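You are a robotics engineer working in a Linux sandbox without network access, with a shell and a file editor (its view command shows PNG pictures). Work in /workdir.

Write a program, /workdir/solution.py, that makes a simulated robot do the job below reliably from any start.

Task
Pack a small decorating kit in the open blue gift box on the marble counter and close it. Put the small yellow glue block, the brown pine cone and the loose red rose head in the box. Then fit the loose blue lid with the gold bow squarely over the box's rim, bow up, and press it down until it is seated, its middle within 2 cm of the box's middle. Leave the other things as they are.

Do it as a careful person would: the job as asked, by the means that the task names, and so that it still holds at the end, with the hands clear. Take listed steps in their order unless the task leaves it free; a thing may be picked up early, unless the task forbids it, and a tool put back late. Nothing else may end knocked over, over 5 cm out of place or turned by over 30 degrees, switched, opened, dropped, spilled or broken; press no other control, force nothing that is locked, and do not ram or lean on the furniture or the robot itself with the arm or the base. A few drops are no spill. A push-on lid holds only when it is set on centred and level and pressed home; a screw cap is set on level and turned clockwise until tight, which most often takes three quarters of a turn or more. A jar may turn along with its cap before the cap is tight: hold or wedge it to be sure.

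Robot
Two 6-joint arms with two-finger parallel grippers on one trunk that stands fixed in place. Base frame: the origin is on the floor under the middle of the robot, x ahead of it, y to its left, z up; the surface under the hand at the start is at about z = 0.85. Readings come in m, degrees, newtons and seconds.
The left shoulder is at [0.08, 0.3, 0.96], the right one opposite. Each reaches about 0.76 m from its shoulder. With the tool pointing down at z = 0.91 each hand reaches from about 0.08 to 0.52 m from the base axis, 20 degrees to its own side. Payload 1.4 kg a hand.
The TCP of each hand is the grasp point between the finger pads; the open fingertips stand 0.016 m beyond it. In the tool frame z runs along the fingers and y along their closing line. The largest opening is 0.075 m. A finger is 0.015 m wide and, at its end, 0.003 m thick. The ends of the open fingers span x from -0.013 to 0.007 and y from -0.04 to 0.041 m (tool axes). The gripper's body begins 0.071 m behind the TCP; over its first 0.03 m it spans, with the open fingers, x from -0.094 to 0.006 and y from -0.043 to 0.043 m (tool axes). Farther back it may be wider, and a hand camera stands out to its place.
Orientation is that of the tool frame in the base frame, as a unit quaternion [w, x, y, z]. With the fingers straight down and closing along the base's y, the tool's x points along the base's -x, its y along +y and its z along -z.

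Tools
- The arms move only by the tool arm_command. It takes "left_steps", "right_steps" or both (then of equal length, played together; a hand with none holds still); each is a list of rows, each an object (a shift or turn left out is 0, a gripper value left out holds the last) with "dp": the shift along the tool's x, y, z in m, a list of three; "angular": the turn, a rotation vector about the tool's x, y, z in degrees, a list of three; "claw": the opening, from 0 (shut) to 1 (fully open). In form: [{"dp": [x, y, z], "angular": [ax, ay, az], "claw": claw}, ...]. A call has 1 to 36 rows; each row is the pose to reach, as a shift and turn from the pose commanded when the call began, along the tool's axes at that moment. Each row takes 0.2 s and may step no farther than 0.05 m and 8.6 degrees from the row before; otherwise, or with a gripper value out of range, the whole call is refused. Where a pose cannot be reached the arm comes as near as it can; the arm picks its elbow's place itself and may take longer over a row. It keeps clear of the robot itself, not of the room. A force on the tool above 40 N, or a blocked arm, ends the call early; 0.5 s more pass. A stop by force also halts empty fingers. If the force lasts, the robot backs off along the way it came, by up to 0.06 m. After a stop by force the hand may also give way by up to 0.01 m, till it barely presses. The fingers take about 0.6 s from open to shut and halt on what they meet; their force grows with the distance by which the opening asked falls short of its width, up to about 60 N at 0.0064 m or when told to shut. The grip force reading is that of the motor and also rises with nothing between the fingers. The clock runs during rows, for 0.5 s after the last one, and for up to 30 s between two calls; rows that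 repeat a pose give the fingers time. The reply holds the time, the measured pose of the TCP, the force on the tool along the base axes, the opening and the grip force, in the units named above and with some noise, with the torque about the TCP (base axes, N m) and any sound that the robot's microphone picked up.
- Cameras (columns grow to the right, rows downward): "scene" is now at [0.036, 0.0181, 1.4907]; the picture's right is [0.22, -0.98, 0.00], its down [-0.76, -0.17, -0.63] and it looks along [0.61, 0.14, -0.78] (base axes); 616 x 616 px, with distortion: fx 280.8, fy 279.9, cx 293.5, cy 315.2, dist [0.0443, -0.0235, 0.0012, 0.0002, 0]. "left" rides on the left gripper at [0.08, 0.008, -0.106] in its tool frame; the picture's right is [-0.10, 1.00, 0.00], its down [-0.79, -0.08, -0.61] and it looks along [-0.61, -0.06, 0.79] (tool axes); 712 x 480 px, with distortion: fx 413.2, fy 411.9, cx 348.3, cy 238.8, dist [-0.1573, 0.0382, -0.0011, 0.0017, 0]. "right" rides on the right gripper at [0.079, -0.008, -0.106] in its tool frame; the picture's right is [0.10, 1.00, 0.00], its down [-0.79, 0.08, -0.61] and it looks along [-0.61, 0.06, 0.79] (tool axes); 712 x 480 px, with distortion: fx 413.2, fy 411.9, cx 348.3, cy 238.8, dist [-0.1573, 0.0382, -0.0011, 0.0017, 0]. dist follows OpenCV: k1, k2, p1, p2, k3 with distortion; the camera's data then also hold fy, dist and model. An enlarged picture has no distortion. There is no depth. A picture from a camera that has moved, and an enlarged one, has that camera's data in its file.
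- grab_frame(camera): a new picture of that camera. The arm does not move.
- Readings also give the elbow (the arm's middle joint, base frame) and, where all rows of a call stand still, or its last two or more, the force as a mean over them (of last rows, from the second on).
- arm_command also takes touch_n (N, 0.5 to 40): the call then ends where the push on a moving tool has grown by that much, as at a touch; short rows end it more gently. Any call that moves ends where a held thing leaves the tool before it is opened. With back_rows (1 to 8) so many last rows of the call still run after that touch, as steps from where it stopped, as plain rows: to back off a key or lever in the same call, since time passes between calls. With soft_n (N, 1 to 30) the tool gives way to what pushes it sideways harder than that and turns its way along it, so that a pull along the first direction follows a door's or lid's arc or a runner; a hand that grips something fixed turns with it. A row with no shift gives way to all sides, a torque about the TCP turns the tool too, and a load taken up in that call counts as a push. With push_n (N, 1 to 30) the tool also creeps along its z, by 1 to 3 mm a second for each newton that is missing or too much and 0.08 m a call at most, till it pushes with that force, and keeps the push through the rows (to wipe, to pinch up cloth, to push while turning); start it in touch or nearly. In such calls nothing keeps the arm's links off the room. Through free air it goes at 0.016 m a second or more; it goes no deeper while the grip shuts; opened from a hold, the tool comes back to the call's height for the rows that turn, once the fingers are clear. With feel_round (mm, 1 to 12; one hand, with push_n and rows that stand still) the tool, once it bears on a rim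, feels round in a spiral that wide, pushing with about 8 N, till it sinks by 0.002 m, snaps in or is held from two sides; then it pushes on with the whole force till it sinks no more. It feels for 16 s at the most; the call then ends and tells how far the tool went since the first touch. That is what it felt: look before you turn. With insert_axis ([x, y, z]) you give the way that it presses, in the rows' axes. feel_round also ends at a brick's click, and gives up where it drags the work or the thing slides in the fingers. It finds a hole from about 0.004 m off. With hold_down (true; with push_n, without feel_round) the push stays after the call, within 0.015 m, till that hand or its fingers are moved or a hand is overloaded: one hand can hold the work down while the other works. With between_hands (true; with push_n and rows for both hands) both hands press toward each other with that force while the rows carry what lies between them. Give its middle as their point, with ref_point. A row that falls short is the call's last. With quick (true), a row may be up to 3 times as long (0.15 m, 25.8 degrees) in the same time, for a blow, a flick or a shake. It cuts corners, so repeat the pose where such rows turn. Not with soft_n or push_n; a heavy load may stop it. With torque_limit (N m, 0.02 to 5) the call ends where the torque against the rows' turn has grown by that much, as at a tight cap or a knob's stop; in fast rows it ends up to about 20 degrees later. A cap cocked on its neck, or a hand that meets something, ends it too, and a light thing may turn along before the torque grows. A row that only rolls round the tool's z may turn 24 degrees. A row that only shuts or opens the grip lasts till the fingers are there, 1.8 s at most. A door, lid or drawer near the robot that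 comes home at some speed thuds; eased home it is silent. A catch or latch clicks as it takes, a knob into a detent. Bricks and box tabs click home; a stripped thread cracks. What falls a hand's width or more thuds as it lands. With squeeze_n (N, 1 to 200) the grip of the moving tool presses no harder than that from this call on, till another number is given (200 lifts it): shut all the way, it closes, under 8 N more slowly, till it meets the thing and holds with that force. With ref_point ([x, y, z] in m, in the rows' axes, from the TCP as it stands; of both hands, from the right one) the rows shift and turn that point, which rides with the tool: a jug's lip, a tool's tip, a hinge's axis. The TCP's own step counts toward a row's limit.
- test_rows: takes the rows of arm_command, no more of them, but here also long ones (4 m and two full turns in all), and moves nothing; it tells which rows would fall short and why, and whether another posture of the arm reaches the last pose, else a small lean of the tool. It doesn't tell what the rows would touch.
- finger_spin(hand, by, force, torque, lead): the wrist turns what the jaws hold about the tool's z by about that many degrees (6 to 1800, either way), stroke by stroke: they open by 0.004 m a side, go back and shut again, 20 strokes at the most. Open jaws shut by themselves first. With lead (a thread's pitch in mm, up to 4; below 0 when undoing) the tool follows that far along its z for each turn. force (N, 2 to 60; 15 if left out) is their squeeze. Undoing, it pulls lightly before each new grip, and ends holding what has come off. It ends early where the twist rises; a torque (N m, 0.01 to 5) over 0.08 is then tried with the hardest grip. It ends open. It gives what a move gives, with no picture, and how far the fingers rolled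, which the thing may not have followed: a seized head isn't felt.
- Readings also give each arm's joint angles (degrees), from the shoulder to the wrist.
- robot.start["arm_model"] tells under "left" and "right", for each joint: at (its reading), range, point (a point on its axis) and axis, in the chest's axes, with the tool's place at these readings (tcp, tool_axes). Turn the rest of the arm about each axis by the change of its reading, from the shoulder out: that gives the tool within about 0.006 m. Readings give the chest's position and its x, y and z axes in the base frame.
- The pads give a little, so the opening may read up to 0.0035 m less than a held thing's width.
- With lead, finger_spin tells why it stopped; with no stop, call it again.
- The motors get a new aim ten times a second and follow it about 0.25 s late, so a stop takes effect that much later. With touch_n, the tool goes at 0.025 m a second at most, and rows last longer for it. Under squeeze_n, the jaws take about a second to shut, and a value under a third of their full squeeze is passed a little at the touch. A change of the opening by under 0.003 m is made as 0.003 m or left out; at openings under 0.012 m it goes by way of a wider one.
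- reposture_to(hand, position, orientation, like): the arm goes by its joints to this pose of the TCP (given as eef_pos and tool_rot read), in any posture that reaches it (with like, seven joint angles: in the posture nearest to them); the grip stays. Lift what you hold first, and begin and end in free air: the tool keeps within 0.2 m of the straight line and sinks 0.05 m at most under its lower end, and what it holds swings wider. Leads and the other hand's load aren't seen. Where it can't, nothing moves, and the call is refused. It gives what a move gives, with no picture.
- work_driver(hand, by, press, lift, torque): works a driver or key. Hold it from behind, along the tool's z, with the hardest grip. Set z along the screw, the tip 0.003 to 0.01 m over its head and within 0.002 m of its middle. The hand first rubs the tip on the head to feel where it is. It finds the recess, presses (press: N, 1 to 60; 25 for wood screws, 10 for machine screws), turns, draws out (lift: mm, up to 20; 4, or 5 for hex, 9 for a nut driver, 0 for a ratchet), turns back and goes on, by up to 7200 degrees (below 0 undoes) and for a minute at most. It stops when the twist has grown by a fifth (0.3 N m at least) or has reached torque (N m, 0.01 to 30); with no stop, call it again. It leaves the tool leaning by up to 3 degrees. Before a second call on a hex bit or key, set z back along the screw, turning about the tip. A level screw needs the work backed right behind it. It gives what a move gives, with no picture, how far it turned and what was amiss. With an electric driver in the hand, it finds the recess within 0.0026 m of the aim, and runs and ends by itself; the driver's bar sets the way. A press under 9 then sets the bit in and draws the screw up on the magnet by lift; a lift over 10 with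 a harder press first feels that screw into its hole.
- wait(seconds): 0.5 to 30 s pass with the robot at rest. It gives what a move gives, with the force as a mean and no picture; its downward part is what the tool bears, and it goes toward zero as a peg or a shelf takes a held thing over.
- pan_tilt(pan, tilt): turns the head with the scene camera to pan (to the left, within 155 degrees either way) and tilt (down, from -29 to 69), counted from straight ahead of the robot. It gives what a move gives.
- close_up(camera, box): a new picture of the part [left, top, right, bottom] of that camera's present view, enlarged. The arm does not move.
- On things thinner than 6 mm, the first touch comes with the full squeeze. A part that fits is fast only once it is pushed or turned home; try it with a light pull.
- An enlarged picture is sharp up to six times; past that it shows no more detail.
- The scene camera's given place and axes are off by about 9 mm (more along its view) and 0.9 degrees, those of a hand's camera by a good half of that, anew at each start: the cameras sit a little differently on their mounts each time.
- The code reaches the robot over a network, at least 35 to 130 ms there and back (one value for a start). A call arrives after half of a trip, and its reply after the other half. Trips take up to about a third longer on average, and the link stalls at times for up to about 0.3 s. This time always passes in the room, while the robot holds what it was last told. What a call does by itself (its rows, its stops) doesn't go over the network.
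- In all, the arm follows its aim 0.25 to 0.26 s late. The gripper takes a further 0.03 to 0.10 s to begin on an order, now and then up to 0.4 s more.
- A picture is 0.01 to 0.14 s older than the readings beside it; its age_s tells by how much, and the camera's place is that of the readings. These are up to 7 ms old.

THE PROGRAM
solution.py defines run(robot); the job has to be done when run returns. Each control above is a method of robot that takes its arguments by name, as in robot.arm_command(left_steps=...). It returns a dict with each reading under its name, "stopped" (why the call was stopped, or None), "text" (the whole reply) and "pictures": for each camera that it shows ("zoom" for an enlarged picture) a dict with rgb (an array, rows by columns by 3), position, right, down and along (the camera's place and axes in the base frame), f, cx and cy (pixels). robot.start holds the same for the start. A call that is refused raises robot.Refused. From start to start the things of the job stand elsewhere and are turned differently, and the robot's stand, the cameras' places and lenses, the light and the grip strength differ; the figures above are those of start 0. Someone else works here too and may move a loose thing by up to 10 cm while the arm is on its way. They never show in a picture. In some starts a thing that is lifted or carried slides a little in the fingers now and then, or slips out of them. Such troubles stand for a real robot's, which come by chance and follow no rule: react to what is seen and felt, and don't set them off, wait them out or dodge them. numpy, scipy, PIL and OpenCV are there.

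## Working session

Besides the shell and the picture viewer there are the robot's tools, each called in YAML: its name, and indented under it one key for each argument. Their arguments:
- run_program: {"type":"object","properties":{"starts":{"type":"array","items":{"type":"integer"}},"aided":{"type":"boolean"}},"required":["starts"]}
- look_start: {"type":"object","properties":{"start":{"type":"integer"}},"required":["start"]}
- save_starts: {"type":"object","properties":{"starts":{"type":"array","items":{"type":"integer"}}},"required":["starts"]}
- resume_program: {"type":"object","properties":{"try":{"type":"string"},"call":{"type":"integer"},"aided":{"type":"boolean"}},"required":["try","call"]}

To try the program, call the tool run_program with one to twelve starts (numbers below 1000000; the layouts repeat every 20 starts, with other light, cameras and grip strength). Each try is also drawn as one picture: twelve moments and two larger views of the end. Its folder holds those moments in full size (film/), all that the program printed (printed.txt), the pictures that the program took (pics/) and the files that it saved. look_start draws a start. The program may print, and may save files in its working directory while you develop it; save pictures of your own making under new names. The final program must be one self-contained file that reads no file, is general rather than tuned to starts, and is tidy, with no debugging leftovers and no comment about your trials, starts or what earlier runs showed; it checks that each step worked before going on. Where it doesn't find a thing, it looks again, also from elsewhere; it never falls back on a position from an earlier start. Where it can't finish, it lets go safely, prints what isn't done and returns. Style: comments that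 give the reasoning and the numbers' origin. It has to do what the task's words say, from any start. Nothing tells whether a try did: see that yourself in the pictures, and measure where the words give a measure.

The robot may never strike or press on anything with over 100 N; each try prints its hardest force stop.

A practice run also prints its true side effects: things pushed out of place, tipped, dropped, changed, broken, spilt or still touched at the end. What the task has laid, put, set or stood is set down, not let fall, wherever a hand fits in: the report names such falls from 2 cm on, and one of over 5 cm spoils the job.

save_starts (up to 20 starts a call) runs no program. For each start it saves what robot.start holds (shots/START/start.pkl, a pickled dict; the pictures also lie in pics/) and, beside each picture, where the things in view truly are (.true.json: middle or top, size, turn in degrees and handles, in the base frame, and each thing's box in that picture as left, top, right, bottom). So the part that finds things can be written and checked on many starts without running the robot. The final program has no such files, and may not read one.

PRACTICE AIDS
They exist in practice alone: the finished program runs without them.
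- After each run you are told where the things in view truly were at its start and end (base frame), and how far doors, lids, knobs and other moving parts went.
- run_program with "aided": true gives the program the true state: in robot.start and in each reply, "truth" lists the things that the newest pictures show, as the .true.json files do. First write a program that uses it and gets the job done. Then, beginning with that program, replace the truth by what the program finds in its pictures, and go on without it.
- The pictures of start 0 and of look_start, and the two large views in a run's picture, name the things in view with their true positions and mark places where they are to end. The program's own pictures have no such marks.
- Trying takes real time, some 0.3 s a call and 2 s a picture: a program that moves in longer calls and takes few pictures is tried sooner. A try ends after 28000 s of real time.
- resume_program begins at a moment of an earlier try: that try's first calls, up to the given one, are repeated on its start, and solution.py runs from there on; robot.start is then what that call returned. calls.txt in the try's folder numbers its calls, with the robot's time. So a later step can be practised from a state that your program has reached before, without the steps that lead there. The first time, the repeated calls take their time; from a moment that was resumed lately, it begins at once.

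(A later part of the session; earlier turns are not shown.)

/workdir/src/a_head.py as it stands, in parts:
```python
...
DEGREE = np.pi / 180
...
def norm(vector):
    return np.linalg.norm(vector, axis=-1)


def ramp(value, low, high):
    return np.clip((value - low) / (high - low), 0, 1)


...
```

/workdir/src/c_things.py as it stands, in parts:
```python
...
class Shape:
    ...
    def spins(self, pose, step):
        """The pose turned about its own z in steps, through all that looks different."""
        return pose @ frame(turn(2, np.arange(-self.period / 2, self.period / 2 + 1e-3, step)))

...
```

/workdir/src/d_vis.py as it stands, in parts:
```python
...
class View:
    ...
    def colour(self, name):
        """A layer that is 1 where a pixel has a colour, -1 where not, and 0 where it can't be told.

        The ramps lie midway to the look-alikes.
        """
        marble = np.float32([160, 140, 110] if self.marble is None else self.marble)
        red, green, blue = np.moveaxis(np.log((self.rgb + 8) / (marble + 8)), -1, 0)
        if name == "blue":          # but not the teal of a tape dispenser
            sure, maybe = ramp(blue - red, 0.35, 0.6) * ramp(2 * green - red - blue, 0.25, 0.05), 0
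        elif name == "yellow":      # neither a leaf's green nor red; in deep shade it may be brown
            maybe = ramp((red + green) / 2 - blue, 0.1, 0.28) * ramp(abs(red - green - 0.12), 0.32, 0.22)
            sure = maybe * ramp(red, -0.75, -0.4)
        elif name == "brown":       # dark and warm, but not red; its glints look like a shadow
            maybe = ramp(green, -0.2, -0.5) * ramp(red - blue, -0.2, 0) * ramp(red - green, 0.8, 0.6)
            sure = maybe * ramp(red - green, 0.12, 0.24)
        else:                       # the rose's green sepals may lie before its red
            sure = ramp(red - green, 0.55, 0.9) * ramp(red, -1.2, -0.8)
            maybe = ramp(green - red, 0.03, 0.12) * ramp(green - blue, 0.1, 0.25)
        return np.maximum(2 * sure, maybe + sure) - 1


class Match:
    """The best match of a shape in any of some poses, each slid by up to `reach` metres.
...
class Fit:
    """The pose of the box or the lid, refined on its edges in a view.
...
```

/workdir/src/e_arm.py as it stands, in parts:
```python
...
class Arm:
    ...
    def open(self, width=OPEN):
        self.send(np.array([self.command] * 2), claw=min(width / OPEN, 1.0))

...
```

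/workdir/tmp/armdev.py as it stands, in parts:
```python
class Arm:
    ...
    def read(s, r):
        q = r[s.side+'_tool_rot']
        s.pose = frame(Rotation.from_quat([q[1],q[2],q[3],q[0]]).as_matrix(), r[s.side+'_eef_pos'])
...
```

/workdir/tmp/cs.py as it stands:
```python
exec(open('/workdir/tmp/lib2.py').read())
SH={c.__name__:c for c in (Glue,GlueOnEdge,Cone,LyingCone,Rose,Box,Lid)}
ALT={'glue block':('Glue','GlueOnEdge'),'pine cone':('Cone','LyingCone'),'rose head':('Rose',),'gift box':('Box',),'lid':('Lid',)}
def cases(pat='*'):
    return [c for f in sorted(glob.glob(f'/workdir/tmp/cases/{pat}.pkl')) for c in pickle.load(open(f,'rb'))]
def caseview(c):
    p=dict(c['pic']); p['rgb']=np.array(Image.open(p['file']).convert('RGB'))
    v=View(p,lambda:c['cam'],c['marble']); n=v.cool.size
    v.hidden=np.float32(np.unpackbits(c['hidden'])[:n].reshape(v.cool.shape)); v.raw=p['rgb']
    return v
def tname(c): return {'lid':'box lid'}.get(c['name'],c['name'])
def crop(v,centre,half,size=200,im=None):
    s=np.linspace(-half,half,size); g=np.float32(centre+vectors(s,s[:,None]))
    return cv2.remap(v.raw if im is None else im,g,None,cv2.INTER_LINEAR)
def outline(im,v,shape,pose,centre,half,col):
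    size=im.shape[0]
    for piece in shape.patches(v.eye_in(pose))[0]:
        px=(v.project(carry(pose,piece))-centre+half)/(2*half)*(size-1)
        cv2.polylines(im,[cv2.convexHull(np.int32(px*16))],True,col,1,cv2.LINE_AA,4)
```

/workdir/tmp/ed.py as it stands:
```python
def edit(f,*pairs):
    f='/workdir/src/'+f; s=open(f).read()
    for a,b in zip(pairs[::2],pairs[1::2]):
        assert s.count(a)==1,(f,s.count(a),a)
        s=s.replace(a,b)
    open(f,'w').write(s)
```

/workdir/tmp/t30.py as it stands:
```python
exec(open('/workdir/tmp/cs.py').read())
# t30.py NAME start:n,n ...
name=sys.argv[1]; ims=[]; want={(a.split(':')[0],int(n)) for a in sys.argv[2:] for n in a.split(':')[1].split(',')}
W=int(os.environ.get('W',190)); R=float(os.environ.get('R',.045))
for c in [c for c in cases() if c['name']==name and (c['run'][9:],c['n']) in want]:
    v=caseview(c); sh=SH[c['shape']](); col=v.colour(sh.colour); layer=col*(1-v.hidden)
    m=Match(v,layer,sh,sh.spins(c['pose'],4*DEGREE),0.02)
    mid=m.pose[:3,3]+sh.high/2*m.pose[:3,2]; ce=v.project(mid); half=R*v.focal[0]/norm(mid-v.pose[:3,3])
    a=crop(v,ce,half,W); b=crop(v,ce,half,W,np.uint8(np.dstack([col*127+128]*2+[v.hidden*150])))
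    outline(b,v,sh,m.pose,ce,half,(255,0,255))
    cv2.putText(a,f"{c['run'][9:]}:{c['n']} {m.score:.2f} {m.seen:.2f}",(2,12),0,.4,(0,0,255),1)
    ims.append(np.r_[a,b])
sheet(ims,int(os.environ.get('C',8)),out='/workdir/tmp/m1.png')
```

View /workdir/tmp/m1.png

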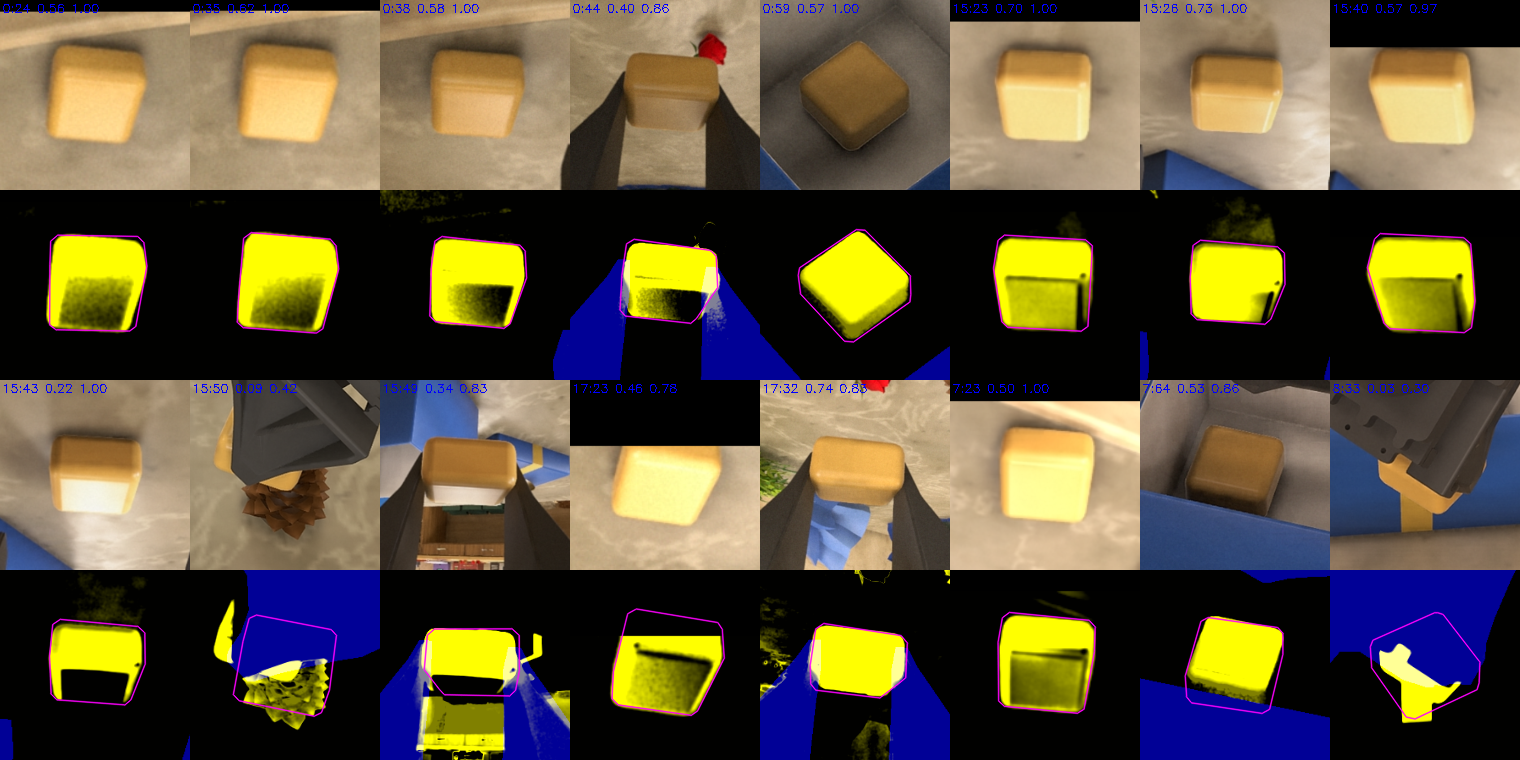

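```bash
cd /workdir && python - <<'EOF'
exec(open('/workdir/tmp/ed.py').read())
edit('d_vis.py','''        elif name == "yellow":      # neither a leaf's green nor red; in deep shade it may be brown
            maybe = ramp((red + green) / 2 - blue, 0.1, 0.28) * ramp(abs(red - green - 0.12), 0.32, 0.22)
            sure = maybe * ramp(red, -0.75, -0.4)
''','''        elif name == "yellow":      # neither a leaf's green nor red; glare or deep shade may hide it
            hue = abs(red - green - 0.12)
            sure = (ramp((red + green) / 2 - blue, 0.1, 0.28) * ramp(hue, 0.32, 0.22)
                    * ramp(red, -0.75, -0.4))
            maybe = np.maximum(ramp(red, 0.15, 0.3), ramp(red - blue, 0.08, 0.2) * ramp(hue, 0.5, 0.4))
''')
EOF
python tmp/t30.py "glue block" 0:24,35,38,44,59 15:23,26,40,43,49,50 7:23,64 17:23,32 8:33
cat > tmp/t35.py <<'EOF'
exec(open('/workdir/tmp/cs.py').read())
name=sys.argv[1]
for c in cases(sys.argv[2] if len(sys.argv)>2 else '*'):
    t=c['all'].get(tname(c))
    if c['name']!=name: continue
    v=caseview(c); sh=SH[c['shape']](); layer=v.colour(sh.colour)*(1-v.hidden)
    m=Match(v,layer,sh,sh.spins(c['pose'],10*DEGREE),0.11); m=Match(v,layer,sh,sh.spins(m.pose,4*DEGREE),0.015)
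    f=max((Fit(v,sh,c['pose'],p) for p in (20,8)),key=lambda f:f.count); g=max((Fit(v,sh,m.pose,p) for p in (20,8)),key=lambda f:f.count)
    lid=c['all'].get('box lid')
    print(c['run'][9:],c['n'],'z' if 'dist' not in c['pic'] else 'h','H' if c['held'] else ' ','lidz',lid and round(lid['foot_top_z'][0]*1000-850),f"{m.score:5.2f} {m.seen:4.2f} d{norm((m.pose-c['pose'])[:3,3])*1000:4.0f} | {f.share:.2f} {f.count:3d} d{norm((f.pose-c['pose'])[:3,3])*1000:3.0f} | {g.share:.2f} {g.count:3d} d{norm((g.pose-c['pose'])[:3,3])*1000:3.0f}")
EOF
python tmp/t35.py "gift box" > tmp/o3.txt & python tmp/t35.py "lid" > tmp/o4.txt; wait; paste tmp/o3.txt tmp/o4.txt
```

```text
0 9 z   lidz 0  0.60 1.00 d   0 | 0.29  55 d  4 | 0.30  52 d  5	0 11 z   lidz 0  0.79 1.00 d   0 | 0.88 133 d  4 | 0.88 134 d  4
0 10 z   lidz 0  0.51 1.00 d   5 | 0.84 158 d  7 | 0.86 161 d  7	0 157 z   lidz 0  0.80 1.00 d   0 | 0.87 132 d  3 | 0.86 130 d  3
0 15 z   lidz 0  0.52 1.00 d   0 | 0.84 158 d  1 | 0.86 162 d  1	0 167 z   lidz 0  0.80 0.74 d   0 | 0.83  96 d  3 | 0.83  96 d  2
0 19 z   lidz 0  0.53 1.00 d   0 | 0.78 117 d  1 | 0.75 113 d  2	0 166 h   lidz 0  0.65 0.81 d   5 | 0.81  83 d  4 | 0.81  83 d  4
0 18 h   lidz 0  0.50 0.96 d   7 | 0.69  99 d 12 | 0.73 105 d 12	0 174 z H lidz 47  0.73 0.68 d   0 | 0.89 108 d  4 | 0.91 110 d  4
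0 22 z   lidz 0  0.38 0.55 d   5 | 0.85  73 d  0 | 0.78  67 d  0	0 173 h H lidz 47  0.67 0.82 d   0 | 0.92  89 d  1 | 0.91  88 d  1
0 21 h   lidz 0  0.47 0.95 d   0 | 0.77 110 d  4 | 0.77 110 d  4	0 179 z   lidz 0  0.68 0.83 d  22 | 0.45  58 d  4 | 0.84 107 d 21
0 30 z   lidz 0  0.51 1.00 d   0 | 0.88 165 d  0 | 0.88 165 d  1	0 183 z   lidz 0  0.79 0.72 d   0 | 0.89 101 d  4 | 0.89 101 d  4
0 48 z   lidz 0  0.49 0.93 d   5 | 0.87 110 d  1 | 0.92 117 d  0	0 182 h   lidz 0  0.67 0.73 d   6 | 0.81  82 d  2 | 0.79  80 d  2
0 47 h   lidz 0  0.00 0.00 d 184 | 0.79  44 d  4 | 0.10  14 d186	0 189 z H lidz 45  0.69 0.64 d   0 | 0.90 104 d  4 | 0.96 111 d  4
0 60 z   lidz 0  0.50 0.93 d   5 | 0.79  97 d  1 | 0.84 103 d  1	0 188 h H lidz 45  0.81 0.93 d   8 | 0.81  79 d  2 | 0.83  81 d  2
0 68 z   lidz 0  0.52 1.00 d   0 | 0.86 162 d  0 | 0.85 159 d  0	0 191 z H lidz 106  0.40 0.68 d   4 | 0.72  64 d  3 | 0.71  63 d  3
0 74 z   lidz 0  0.53 1.00 d   0 | 0.86 161 d  0 | 0.84 157 d  0	0 193 z H lidz 107  0.40 0.65 d  10 | 0.46  38 d  1 | 0.46  38 d  2
0 83 z   lidz 0  0.52 1.00 d   0 | 0.85 160 d  0 | 0.89 167 d  0	0 207 z   lidz 71  0.60 0.86 d   7 | 0.55  62 d  2 | 0.54  60 d  2
0 89 z   lidz 0  0.53 1.00 d   0 | 0.87 163 d  0 | 0.89 167 d  0	0 206 h   lidz 71  0.39 0.53 d   0 | 0.85  84 d  2 | 0.86  85 d  2
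0 95 z   lidz 0  0.53 1.00 d   0 | 0.85 160 d  0 | 0.85 160 d  0	0 209 z   lidz 71  0.70 1.00 d   5 | 0.66 101 d  1 | 0.64  98 d  1
0 112 z   lidz 0  0.53 1.00 d   0 | 0.84 141 d  0 | 0.85 142 d  0	15 10 z   lidz 0  0.77 1.00 d   0 | 0.97 147 d  3 | 0.97 147 d  3
0 111 h   lidz 0  0.04 0.04 d  18 | 0.78  59 d  5 | 0.70  54 d  6	15 175 z   lidz 0  0.74 1.00 d   0 | 0.95 145 d  2 | 0.96 146 d  2
0 124 z   lidz 0  0.53 1.00 d   0 | 0.87 147 d  0 | 0.80 135 d  0	15 185 z   lidz 0  0.66 0.90 d   0 | 0.96 115 d  2 | 0.96 115 d  2
0 143 z   lidz 0  0.52 0.96 d   0 | 0.85 105 d  1 | 0.84 104 d  2	15 184 h   lidz 0  0.55 0.71 d   5 | 0.81  83 d  6 | 0.83  85 d  6
0 142 h   lidz 0  0.50 1.00 d   5 | 0.73 101 d  4 | 0.72 100 d  4	15 192 z H lidz 45  0.68 0.88 d   0 | 0.97 109 d  3 | 0.97 109 d  3
0 158 z   lidz 0  0.52 1.00 d   0 | 0.82 155 d  0 | 0.85 159 d  0	15 191 h H lidz 45  0.68 0.83 d   9 | 0.72  70 d  4 | 0.64  62 d  4
0 161 z   lidz 0  0.41 0.77 d   0 | 0.83  81 d  0 | 0.74  73 d  0	15 198 z   lidz 0  0.67 0.88 d   7 | 0.80  97 d  7 | 0.80  97 d  7
0 160 h   lidz 0  0.42 1.00 d  13 | 0.27  45 d  8 | 0.88 140 d 26	15 204 z   lidz 0  0.00 0.00 d   0 | 0.00   0 d  0 | 0.00   0 d  0
0 164 z   lidz 0  0.54 1.00 d   0 | 0.84 128 d  1 | 0.80 123 d  1	15 203 h   lidz 0  0.62 0.77 d   0 | 0.74  89 d  7 | 0.75  91 d  7
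0 163 h   lidz 0  0.77 0.96 d   5 | 0.85 123 d  2 | 0.85 122 d  2	15 213 z H lidz 42  0.00 0.00 d   0 | 0.00   0 d  0 | 0.00   0 d  0
0 180 z   lidz 0  0.51 1.00 d   0 | 0.76 143 d  1 | 0.82 154 d  0	15 212 h H lidz 42  0.51 0.74 d  90 | 0.56  60 d  2 | 0.17  19 d 82
0 191 z   lidz 106  0.63 0.80 d   5 | 0.90  52 d  4 | 0.86  50 d  4	15 215 z H lidz 109  0.34 0.48 d  76 | 0.71  48 d  6 | 0.39  31 d 83
0 193 z   lidz 107  0.50 0.64 d   5 | 0.91  50 d  4 | 0.93  51 d  4	15 217 z H lidz 101  0.31 0.50 d  76 | 0.67  48 d  2 | 0.59  44 d 76
15 9 z   lidz 0  0.89 1.00 d   8 | 0.86 162 d 26 | 0.87 164 d 26	15 233 z   lidz 71  0.31 0.40 d   8 | 0.57  33 d  6 | 0.60  35 d  6
15 14 z   lidz 0  0.89 1.00 d   4 | 0.83 156 d  1 | 0.81 153 d  1	15 232 h   lidz 71  0.30 0.77 d  53 | 0.71  76 d  8 | 0.00   0 d 53
15 18 z   lidz 0  0.87 0.99 d   4 | 0.82 117 d  0 | 0.81 116 d  0	15 235 z   lidz 71  0.68 1.00 d   0 | 0.65  99 d  3 | 0.61  93 d  2
15 17 h   lidz 0  0.61 0.95 d  35 | 0.41  59 d 24 | 0.65  95 d 28	17 10 z   lidz 0  0.73 1.00 d   0 | 0.87 132 d  3 | 0.86 130 d  3
15 21 z   lidz 0  0.62 0.62 d   4 | 0.83  85 d  0 | 0.83  85 d  0	7 10 z   lidz 0  0.71 1.00 d   4 | 0.94 143 d  4 | 0.93 141 d  4
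15 20 h   lidz 0  0.88 1.00 d   9 | 0.77 103 d  1 | 0.76 102 d  1	7 139 z   lidz 0  0.72 1.00 d   0 | 0.94 143 d  2 | 0.94 143 d  2
15 37 z   lidz 0  0.89 1.00 d   4 | 0.83 156 d  0 | 0.82 155 d  0	7 149 z   lidz 0  0.63 0.89 d   0 | 0.92 118 d  2 | 0.91 117 d  2
15 53 z   lidz 0  0.63 0.69 d   4 | 0.86  92 d  0 | 0.87  93 d  0	7 148 h   lidz 0  0.47 0.68 d   0 | 0.70  85 d  2 | 0.65  79 d  1
15 52 h   lidz 0  0.00 0.00 d  87 | 0.72  64 d  6 | 0.00   0 d 87	7 155 z H lidz 46  0.63 0.87 d   6 | 0.94 112 d  3 | 0.93 111 d  3
15 65 z   lidz 0  0.64 0.70 d   4 | 0.88  92 d  0 | 0.86  89 d  0	7 154 h H lidz 46  0.44 0.98 d   8 | 0.60  64 d  4 | 0.54  58 d  4
15 73 z   lidz 0  0.89 1.00 d   4 | 0.84 157 d  0 | 0.84 158 d  0	7 163 z H lidz 112  0.40 0.44 d  66 | 0.61  31 d  3 | 0.44  30 d 69
15 89 z   lidz 0  0.79 0.80 d   4 | 0.83 103 d  0 | 0.63  77 d  0	7 174 z   lidz 0  0.71 0.88 d   0 | 0.94 115 d  2 | 0.95 116 d  2
15 88 h   lidz 0  0.10 0.17 d  17 | 0.75  84 d  4 | 0.72  81 d  4	7 178 z   lidz 0  0.41 0.46 d   7 | 0.96  43 d  2 | 0.93  42 d  2
15 101 z   lidz 0  0.73 0.82 d   4 | 0.87 104 d  1 | 0.89 107 d  1	7 177 h   lidz 0  0.32 0.98 d  99 | 0.68  77 d  2 | 0.00   0 d 99
15 100 h   lidz 0  0.00 0.00 d  41 | 0.81  73 d  4 | 0.10  14 d 33	7 186 z H lidz 44  0.49 0.49 d   0 | 0.98  47 d  3 | 0.98  47 d  3
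15 113 z   lidz 0  0.72 0.66 d   8 | 0.91 103 d  1 | 0.91 103 d  1	7 185 h H lidz 44  0.40 0.98 d  10 | 0.61  63 d  2 | 0.33  35 d  4
15 121 h   lidz 0  0.24 0.96 d   0 | 0.75 130 d  1 | 0.74 128 d  1	7 188 z H lidz 112  0.37 0.54 d  66 | 0.70  40 d  1 | 0.43  38 d 65
15 122 z   lidz 0  0.90 1.00 d   4 | 0.89 145 d  1 | 0.91 149 d  1	7 199 z   lidz 0  0.71 0.88 d   0 | 0.95 115 d  3 | 0.94 114 d  3
15 134 z   lidz 0  0.91 1.00 d   4 | 0.89 167 d  1 | 0.88 165 d  1	7 203 z   lidz 0  0.40 0.44 d   0 | 1.00  44 d  2 | 1.00  44 d  2
15 143 z   lidz 0  0.91 1.00 d   4 | 0.88 165 d  1 | 0.89 167 d  1	7 202 h   lidz 0  0.35 0.96 d 105 | 0.70  80 d  2 | 0.00   0 d105
15 163 z   lidz 0  0.79 0.68 d   4 | 0.88  99 d  0 | 0.86  96 d  0	7 210 z H lidz 42  0.48 0.48 d   4 | 0.92  47 d  2 | 0.94  48 d  2
15 162 h   lidz 0  0.00 0.00 d  44 | 0.72  55 d  2 | 0.00   0 d 44	7 209 h H lidz 42  0.36 0.99 d  10 | 0.60  64 d  2 | 0.51  54 d  2
15 170 z   lidz 0  0.85 1.00 d   4 | 0.86 134 d  0 | 0.85 132 d  0	7 215 z   lidz -2  0.34 0.81 d  66 | 0.00   0 d  0 | 0.26  29 d 65
15 176 z   lidz 0  0.85 1.00 d   4 | 0.86 162 d  1 | 0.86 162 d  1	7 217 z   lidz -2  0.30 0.94 d  66 | 0.00   0 d  0 | 0.22  29 d 66
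15 179 z   lidz 0  0.68 0.73 d   0 | 0.86  60 d  1 | 0.83  58 d  0	7 219 z   lidz -2  0.36 0.89 d   5 | 0.22  26 d 12 | 0.23  27 d 11
15 178 h   lidz 0  0.64 0.88 d  13 | 0.23  32 d 16 | 0.64  86 d 18	7 220 z   lidz -2  0.21 0.58 d 122 | 0.00   0 d  0 | 0.00   0 d122
15 182 z   lidz 0  0.80 0.92 d   0 | 0.88 102 d  1 | 0.86 100 d  1	7 222 h   lidz -2  0.10 0.94 d   7 | 0.38  47 d 26 | 0.33  40 d 25
15 181 h   lidz 0  0.71 0.98 d  10 | 0.62 100 d  3 | 0.60  98 d  3	7 225 h   lidz -2  0.39 0.51 d  24 | 0.34  24 d 18 | 0.35  29 d 18
15 199 z   lidz 0  0.83 1.00 d   0 | 0.86 161 d  1 | 0.85 160 d  1	8 10 z   lidz 0  0.75 1.00 d   6 | 0.93 141 d  8 | 0.93 142 d  8
15 215 z   lidz 109  0.64 0.65 d   4 | 0.89  49 d  3 | 0.89  49 d  3	8 143 z   lidz 0  0.74 1.00 d   0 | 0.93 141 d  3 | 0.95 144 d  3
15 217 z   lidz 101  0.61 0.62 d   4 | 0.92  60 d  0 | 0.93  53 d  0	8 147 z   lidz 0  0.74 0.96 d   0 | 0.94 134 d  3 | 0.94 134 d  3
17 9 z   lidz 0  0.54 1.00 d   4 | 0.81 153 d 18 | 0.80 150 d 18	8 146 h   lidz 0  0.46 0.63 d   5 | 0.95  92 d  5 | 0.95  92 d  5
17 14 z   lidz 0  0.59 1.00 d   4 | 0.86 161 d  1 | 0.86 161 d  1	8 154 z H lidz 50  0.64 0.78 d   0 | 0.95  94 d  4 | 0.95  94 d  4
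17 18 z   lidz 0  0.60 0.98 d   4 | 0.79 106 d  1 | 0.79 106 d  1	8 153 h H lidz 50  0.73 0.81 d   0 | 0.89  81 d  2 | 0.88  80 d  2
17 17 h   lidz 0  0.50 0.94 d   0 | 0.63  99 d  5 | 0.63 100 d  5	8 161 z   lidz 0  0.81 0.80 d   0 | 0.92 110 d  4 | 0.92 110 d  4
17 21 z   lidz 0  0.38 0.65 d   0 | 0.79  89 d  1 | 0.77  86 d  1	8 167 z   lidz 0  0.00 0.00 d   0 | 0.00   0 d  0 | 0.00   0 d  0
17 20 h   lidz 0  0.55 1.00 d   5 | 0.73 107 d  4 | 0.74 108 d  4	8 166 h   lidz 0  0.73 0.97 d  26 | 0.66  85 d  8 | 0.72  92 d  8
17 36 z   lidz 0  0.52 0.74 d   4 | 0.78  90 d  0 | 0.78  90 d  1	8 174 z H lidz 48  0.04 0.05 d   4 | 0.00   0 d  0 | 0.00   0 d  4
17 35 h   lidz 0  0.00 0.00 d   0 | 0.72  50 d  5 | 0.70  48 d  5	8 173 h H lidz 48  0.70 0.96 d  24 | 0.61  54 d  1 | 0.00   0 d 24
17 48 z   lidz 0  0.45 0.78 d   0 | 0.83  97 d  0 | 0.83  97 d  0	8 176 z H lidz 119  0.38 0.44 d   7 | 0.85  57 d  9 | 0.87  58 d  9
17 52 z   lidz 0  0.59 1.00 d   4 | 0.81 153 d  0 | 0.84 158 d  0	8 178 z H lidz 106  0.30 0.45 d   0 | 0.64  46 d  4 | 0.67  48 d  4
17 58 z   lidz 0  0.59 1.00 d   4 | 0.84 157 d  0 | 0.86 161 d  0	8 195 z   lidz 71  0.30 0.41 d   4 | 0.71  42 d  4 | 0.75  44 d  4
17 63 z   lidz 0  0.59 1.00 d   4 | 0.80 150 d  0 | 0.83 156 d  0	8 194 h   lidz 71  0.09 0.19 d  14 | 0.72  75 d  4 | 0.68  71 d  4
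17 68 z   lidz 0  0.59 1.00 d   4 | 0.87 164 d  0 | 0.87 164 d  0	8 197 z   lidz 71  0.67 1.00 d   0 | 0.74 112 d  2 | 0.74 112 d  2
17 73 z   lidz 0  0.60 1.00 d   4 | 0.84 157 d  0 | 0.85 160 d  0	
17 78 z   lidz 0  0.59 1.00 d   4 | 0.84 157 d  0 | 0.86 162 d  0	
17 83 z   lidz 0  0.60 1.00 d   4 | 0.82 153 d  0 | 0.83 156 d  0	
17 88 z   lidz 0  0.59 1.00 d   4 | 0.87 164 d  0 | 0.84 157 d  0	
17 93 z   lidz 0  0.59 1.00 d   4 | 0.86 162 d  0 | 0.87 163 d  0	
17 98 z   lidz 0  0.59 1.00 d   4 | 0.84 157 d  0 | 0.86 161 d  0	
17 104 z   lidz 0  0.59 1.00 d   4 | 0.86 161 d  0 | 0.85 160 d  0	
17 109 z   lidz 0  0.59 1.00 d   4 | 0.87 163 d  0 | 0.87 163 d  0	
17 114 z   lidz 0  0.59 1.00 d   4 | 0.82 155 d  0 | 0.84 157 d  0	
17 132 z   lidz 0  0.53 0.84 d   9 | 0.82  99 d  0 | 0.82  99 d  0	
17 131 h   lidz 0  0.10 0.16 d   0 | 0.69  86 d  8 | 0.70  88 d  8	
17 144 z   lidz 0  0.47 0.88 d   0 | 0.78  91 d  3 | 0.79  92 d  3	
17 152 h   lidz 0  0.23 1.00 d   5 | 0.74 115 d  8 | 0.74 115 d  8	
17 156 z   lidz 0  0.59 1.00 d   0 | 0.84 158 d  1 | 0.83 156 d  1	
17 162 z   lidz 0  0.59 1.00 d   0 | 0.84 158 d  1 | 0.85 159 d  1	
17 168 z   lidz 0  0.59 1.00 d   0 | 0.81 153 d  1 | 0.81 153 d  1	
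17 174 z   lidz 0  0.59 1.00 d   0 | 0.83 156 d  1 | 0.83 156 d  1	
17 179 z   lidz 0  0.59 1.00 d   0 | 0.85 159 d  1 | 0.85 160 d  1	
17 185 z   lidz 0  0.59 1.00 d   0 | 0.82 154 d  1 | 0.85 159 d  1	
17 191 z   lidz 0  0.59 1.00 d   0 | 0.83 156 d  1 | 0.84 158 d  1	
17 196 z   lidz 0  0.59 1.00 d   0 | 0.80 150 d  1 | 0.80 151 d  1	
17 201 z   lidz 0  0.59 1.00 d   0 | 0.84 157 d  1 | 0.83 156 d  1	
17 206 z   lidz 0  0.59 1.00 d   0 | 0.82 154 d  1 | 0.81 153 d  0	
17 213 z   lidz 0  0.59 1.00 d   0 | 0.82 154 d  1 | 0.81 152 d  1	
17 220 z   lidz 0  0.59 1.00 d   0 | 0.79 149 d  0 | 0.81 153 d  1	
7 9 z   lidz 0  0.70 1.00 d   7 | 0.91 172 d 10 | 0.92 173 d 10	
7 14 z   lidz 0  0.71 1.00 d   0 | 0.89 168 d  1 | 0.89 167 d  1	
7 18 z   lidz 0  0.74 0.96 d   4 | 0.88 116 d  1 | 0.88 116 d  1	
7 17 h   lidz 0  0.53 0.97 d   9 | 0.68 103 d  8 | 0.69 104 d  8	
7 21 z   lidz 0  0.56 0.62 d   0 | 1.00  80 d  2 | 0.99  79 d  2	
7 20 h   lidz 0  0.72 0.96 d   0 | 0.77 111 d  2 | 0.78 113 d  2	
7 37 z   lidz 0  0.71 1.00 d   0 | 0.89 168 d  1 | 0.87 164 d  1	
7 53 z   lidz 0  0.72 0.99 d   0 | 0.90 137 d  1 | 0.89 136 d  1	
7 52 h   lidz 0  0.01 0.02 d   2 | 0.86  62 d  6 | 0.92  66 d  6	
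7 65 z   lidz 0  0.71 0.99 d   4 | 0.89 135 d  2 | 0.84 127 d  2	
7 83 z   lidz 0  0.73 0.95 d   4 | 0.87  98 d  0 | 0.80  90 d  0	
7 82 h   lidz 0  0.14 0.17 d   6 | 0.94  88 d  6 | 0.94  88 d  6	
7 95 z   lidz 0  0.73 0.95 d   4 | 0.86  93 d  0 | 0.85  92 d  0	
7 115 z   lidz 0  0.69 0.82 d   7 | 0.84 102 d  0 | 0.84 102 d  0	
7 114 h   lidz 0  0.00 0.00 d  55 | 0.88  91 d  4 | 0.00   0 d 55	
7 127 z   lidz 0  0.68 0.82 d   7 | 0.84  98 d  0 | 0.86 101 d  0	
7 135 h   lidz 0  0.00 0.00 d 113 | 0.83 108 d  3 | 0.00   0 d113	
7 140 z   lidz 0  0.71 1.00 d   0 | 0.90 169 d  0 | 0.90 169 d  0	
7 143 z   lidz 0  0.51 0.62 d   9 | 0.85  87 d  1 | 0.50  51 d  4	
7 142 h   lidz 0  0.91 1.00 d  10 | 0.72 103 d 17 | 0.70 102 d 17	
7 146 z   lidz 0  0.71 1.00 d   0 | 0.88 130 d  1 | 0.88 130 d  1	
7 145 h   lidz 0  0.60 0.94 d   7 | 0.75 119 d  4 | 0.75 120 d  4	
7 157 z   lidz 112  0.43 0.54 d   4 | 0.81  44 d  2 | 0.74  40 d  2	
7 160 z   lidz 115  0.45 0.55 d   4 | 0.82  56 d  4 | 0.40  39 d  3	
7 163 z   lidz 112  0.46 0.51 d   4 | 0.85  56 d  4 | 0.82  54 d  4	
7 165 z   lidz 106  0.41 0.51 d   4 | 0.87  76 d  1 | 0.35  31 d  7	
7 175 z   lidz 0  0.63 1.00 d   4 | 0.89 168 d  1 | 0.88 165 d  0	
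7 188 z   lidz 112  0.49 0.70 d   4 | 0.87  52 d  2 | 0.51  37 d  5	
7 190 z   lidz 104  0.39 0.49 d   7 | 0.80  71 d  3 | 0.30  27 d  3	
7 200 z   lidz 0  0.58 0.97 d  54 | 0.86 162 d  3 | 0.00   0 d 54	
8 9 z   lidz 0  0.59 1.00 d   4 | 0.76 130 d  2 | 0.76 130 d  2	
8 14 z   lidz 0  0.60 1.00 d   4 | 0.78 134 d  2 | 0.80 137 d  2	
8 18 z   lidz 0  0.47 0.80 d   4 | 0.91  83 d  1 | 0.90  82 d  1	
8 17 h   lidz 0  0.50 0.96 d   5 | 0.75 119 d 13 | 0.76 119 d 13	
8 21 z   lidz 0  0.60 1.00 d   4 | 0.85 105 d  1 | 0.84 103 d  0	
8 20 h   lidz 0  0.70 0.91 d   0 | 0.87 132 d  2 | 0.89 136 d  2	
8 36 z   lidz 0  0.34 0.60 d   0 | 0.89  81 d  0 | 0.89  80 d  1	
8 35 h   lidz 0  0.00 0.00 d  63 | 0.78  62 d  5 | 0.00   0 d 63	
8 48 z   lidz 0  0.36 0.60 d   0 | 0.88  73 d  2 | 0.90  75 d  2	
8 53 z   lidz 0  0.61 0.99 d   4 | 0.77  94 d  0 | 0.78  95 d  1	
8 52 h   lidz 0  0.50 0.95 d  10 | 0.70 106 d 17 | 0.73 110 d 17	
8 56 z   lidz 0  0.37 0.59 d   4 | 0.72  60 d  0 | 0.76  63 d  0	
8 55 h   lidz 0  0.59 1.00 d   5 | 0.72 105 d  3 | 0.70 102 d  3	
8 71 z   lidz 0  0.61 1.00 d   4 | 0.76 131 d  1 | 0.72 123 d  1	
8 87 z   lidz 0  0.39 0.72 d   0 | 0.78  73 d  0 | 0.73  69 d  0	
8 86 h   lidz 0  0.00 0.00 d  37 | 0.67  55 d  5 | 0.00   0 d 37	
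8 99 z   lidz 0  0.42 0.75 d   0 | 0.76  68 d  1 | 0.74  67 d  1	
8 119 z   lidz 0  0.52 0.85 d   4 | 0.80  88 d  1 | 0.79  87 d  1	
8 118 h   lidz 0  0.00 0.00 d  37 | 0.69  59 d  5 | 0.51  37 d 36	
8 131 z   lidz 0  0.46 0.83 d   0 | 0.78  80 d  2 | 0.75  76 d  2	
8 139 h   lidz 0  0.14 0.92 d   5 | 0.70 104 d  1 | 0.68 102 d  2	
8 144 z   lidz 0  0.63 1.00 d   0 | 0.81 139 d  1 | 0.82 141 d  1	
8 162 z   lidz 0  0.63 1.00 d   4 | 0.81 139 d  1 | 0.73 125 d  1	
8 176 z   lidz 119  0.36 0.63 d   4 | 0.84  47 d  3 | 0.82  46 d  3	
8 178 z   lidz 106  0.35 0.62 d   4 | 0.86  38 d  1 | 0.86  38 d  1	
```

```bash
cd /workdir && ls runs/015_start7; cat runs/015_start7/printed.txt | tail -30; grep -n "LOST\|REPLY" runs/015_start*/log.txt | cut -c1-200 | head -60
```

```text
calls.txt
film
film.png
log.pkl
log.txt
pics
printed.txt
solution.py
Mishap: the right arm stopped in row 8 (right hand): the held thing left the tool.
Mishap: the box is not seen where it was.
Mishap: the box is not seen where it was.
Mishap: the box is not seen where it was.
Mishap: the box is not seen where it was.
Mishap: the left arm stopped in row 13 (left hand): the held thing left the tool.
Mishap: the lid is nowhere to be seen.
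Not done: the lid is not seated on the box.
runs/015_start0/log.txt:305:[175 sz] REPLY stopped in row 8 (left hand): the held thing left the tool; the commanded pose is now the measured one ['stopped in row 8 (left hand): the held thing left th
runs/015_start0/log.txt:307:[176 sz] LOST lid [477.8 237.5 969.2]
runs/015_start15/log.txt:53:[ 31 sz] REPLY stopped in row 9 (right hand): the held thing left the tool; the commanded pose is now the measured one ['stopped in row 9 (right hand): the held thing left 
runs/015_start15/log.txt:55:[ 33 sz] LOST glue block [ 490.4 -165.1  934.1]
runs/015_start15/log.txt:251:[164 sz] REPLY stopped in row 6 (right hand): the held thing left the tool; the commanded pose is now the measured one ['heard: thud', 'stopped in row 6 (right hand): the 
runs/015_start15/log.txt:253:[166 sz] LOST rose head [637.8 -94.7 971.5]
runs/015_start15/log.txt:299:[193 sz] REPLY stopped in row 14 (left hand): the held thing left the tool; the commanded pose is now the measured one ['stopped in row 14 (left hand): the held thing left
runs/015_start15/log.txt:301:[194 sz] LOST lid [515.3 131.3 912.1]
runs/015_start15/log.txt:334:[228 sz] REPLY stopped in row 11 (right hand): the arm was blocked; the commanded pose is now the measured one ['stops so far: 1', 'stopped in row 11 (right hand): the arm
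runs/015_start15/log.txt:335:[229 sz] REPLY None ['stops so far: 1']
runs/015_start15/log.txt:336:[230 sz] REPLY None ['stops so far: 1']
runs/015_start15/log.txt:337:[231 sz] REPLY None ['stops so far: 1']
runs/015_start15/log.txt:344:[234 sz] REPLY None ['stops so far: 1']
runs/015_start7/log.txt:54:[ 31 sz] REPLY stopped in row 8 (right hand): the held thing left the tool; the commanded pose is now the measured one ['stopped in row 8 (right hand): the held thing left t
runs/015_start7/log.txt:56:[ 33 sz] LOST glue block [ 468.2 -253.6  915.7]
runs/015_start7/log.txt:312:[211 sz] REPLY stopped in row 13 (left hand): the held thing left the tool; the commanded pose is now the measured one ['stopped in row 13 (left hand): the held thing left 
runs/015_start7/log.txt:314:[212 sz] LOST lid [ 474.2   75.8 1102.7]
runs/015_start8/log.txt:109:[ 66 sz] REPLY stopped in row 7 (right hand): the held thing left the tool; the commanded pose is now the measured one ['stopped in row 7 (right hand): the held thing left 
runs/015_start8/log.txt:111:[ 67 sz] LOST pine cone [ 608.8 -168.2  929.2]
runs/015_start8/log.txt:266:[190 sz] REPLY stopped in row 11 (right hand): the arm was blocked; the commanded pose is now the measured one ['stops so far: 1', 'stopped in row 11 (right hand): the arm 
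runs/015_start8/log.txt:267:[191 sz] REPLY None ['stops so far: 1']
runs/015_start8/log.txt:268:[192 sz] REPLY None ['stops so far: 1']
runs/015_start8/log.txt:269:[193 sz] REPLY None ['stops so far: 1']
runs/015_start8/log.txt:277:[196 sz] REPLY None ['stops so far: 1']
```

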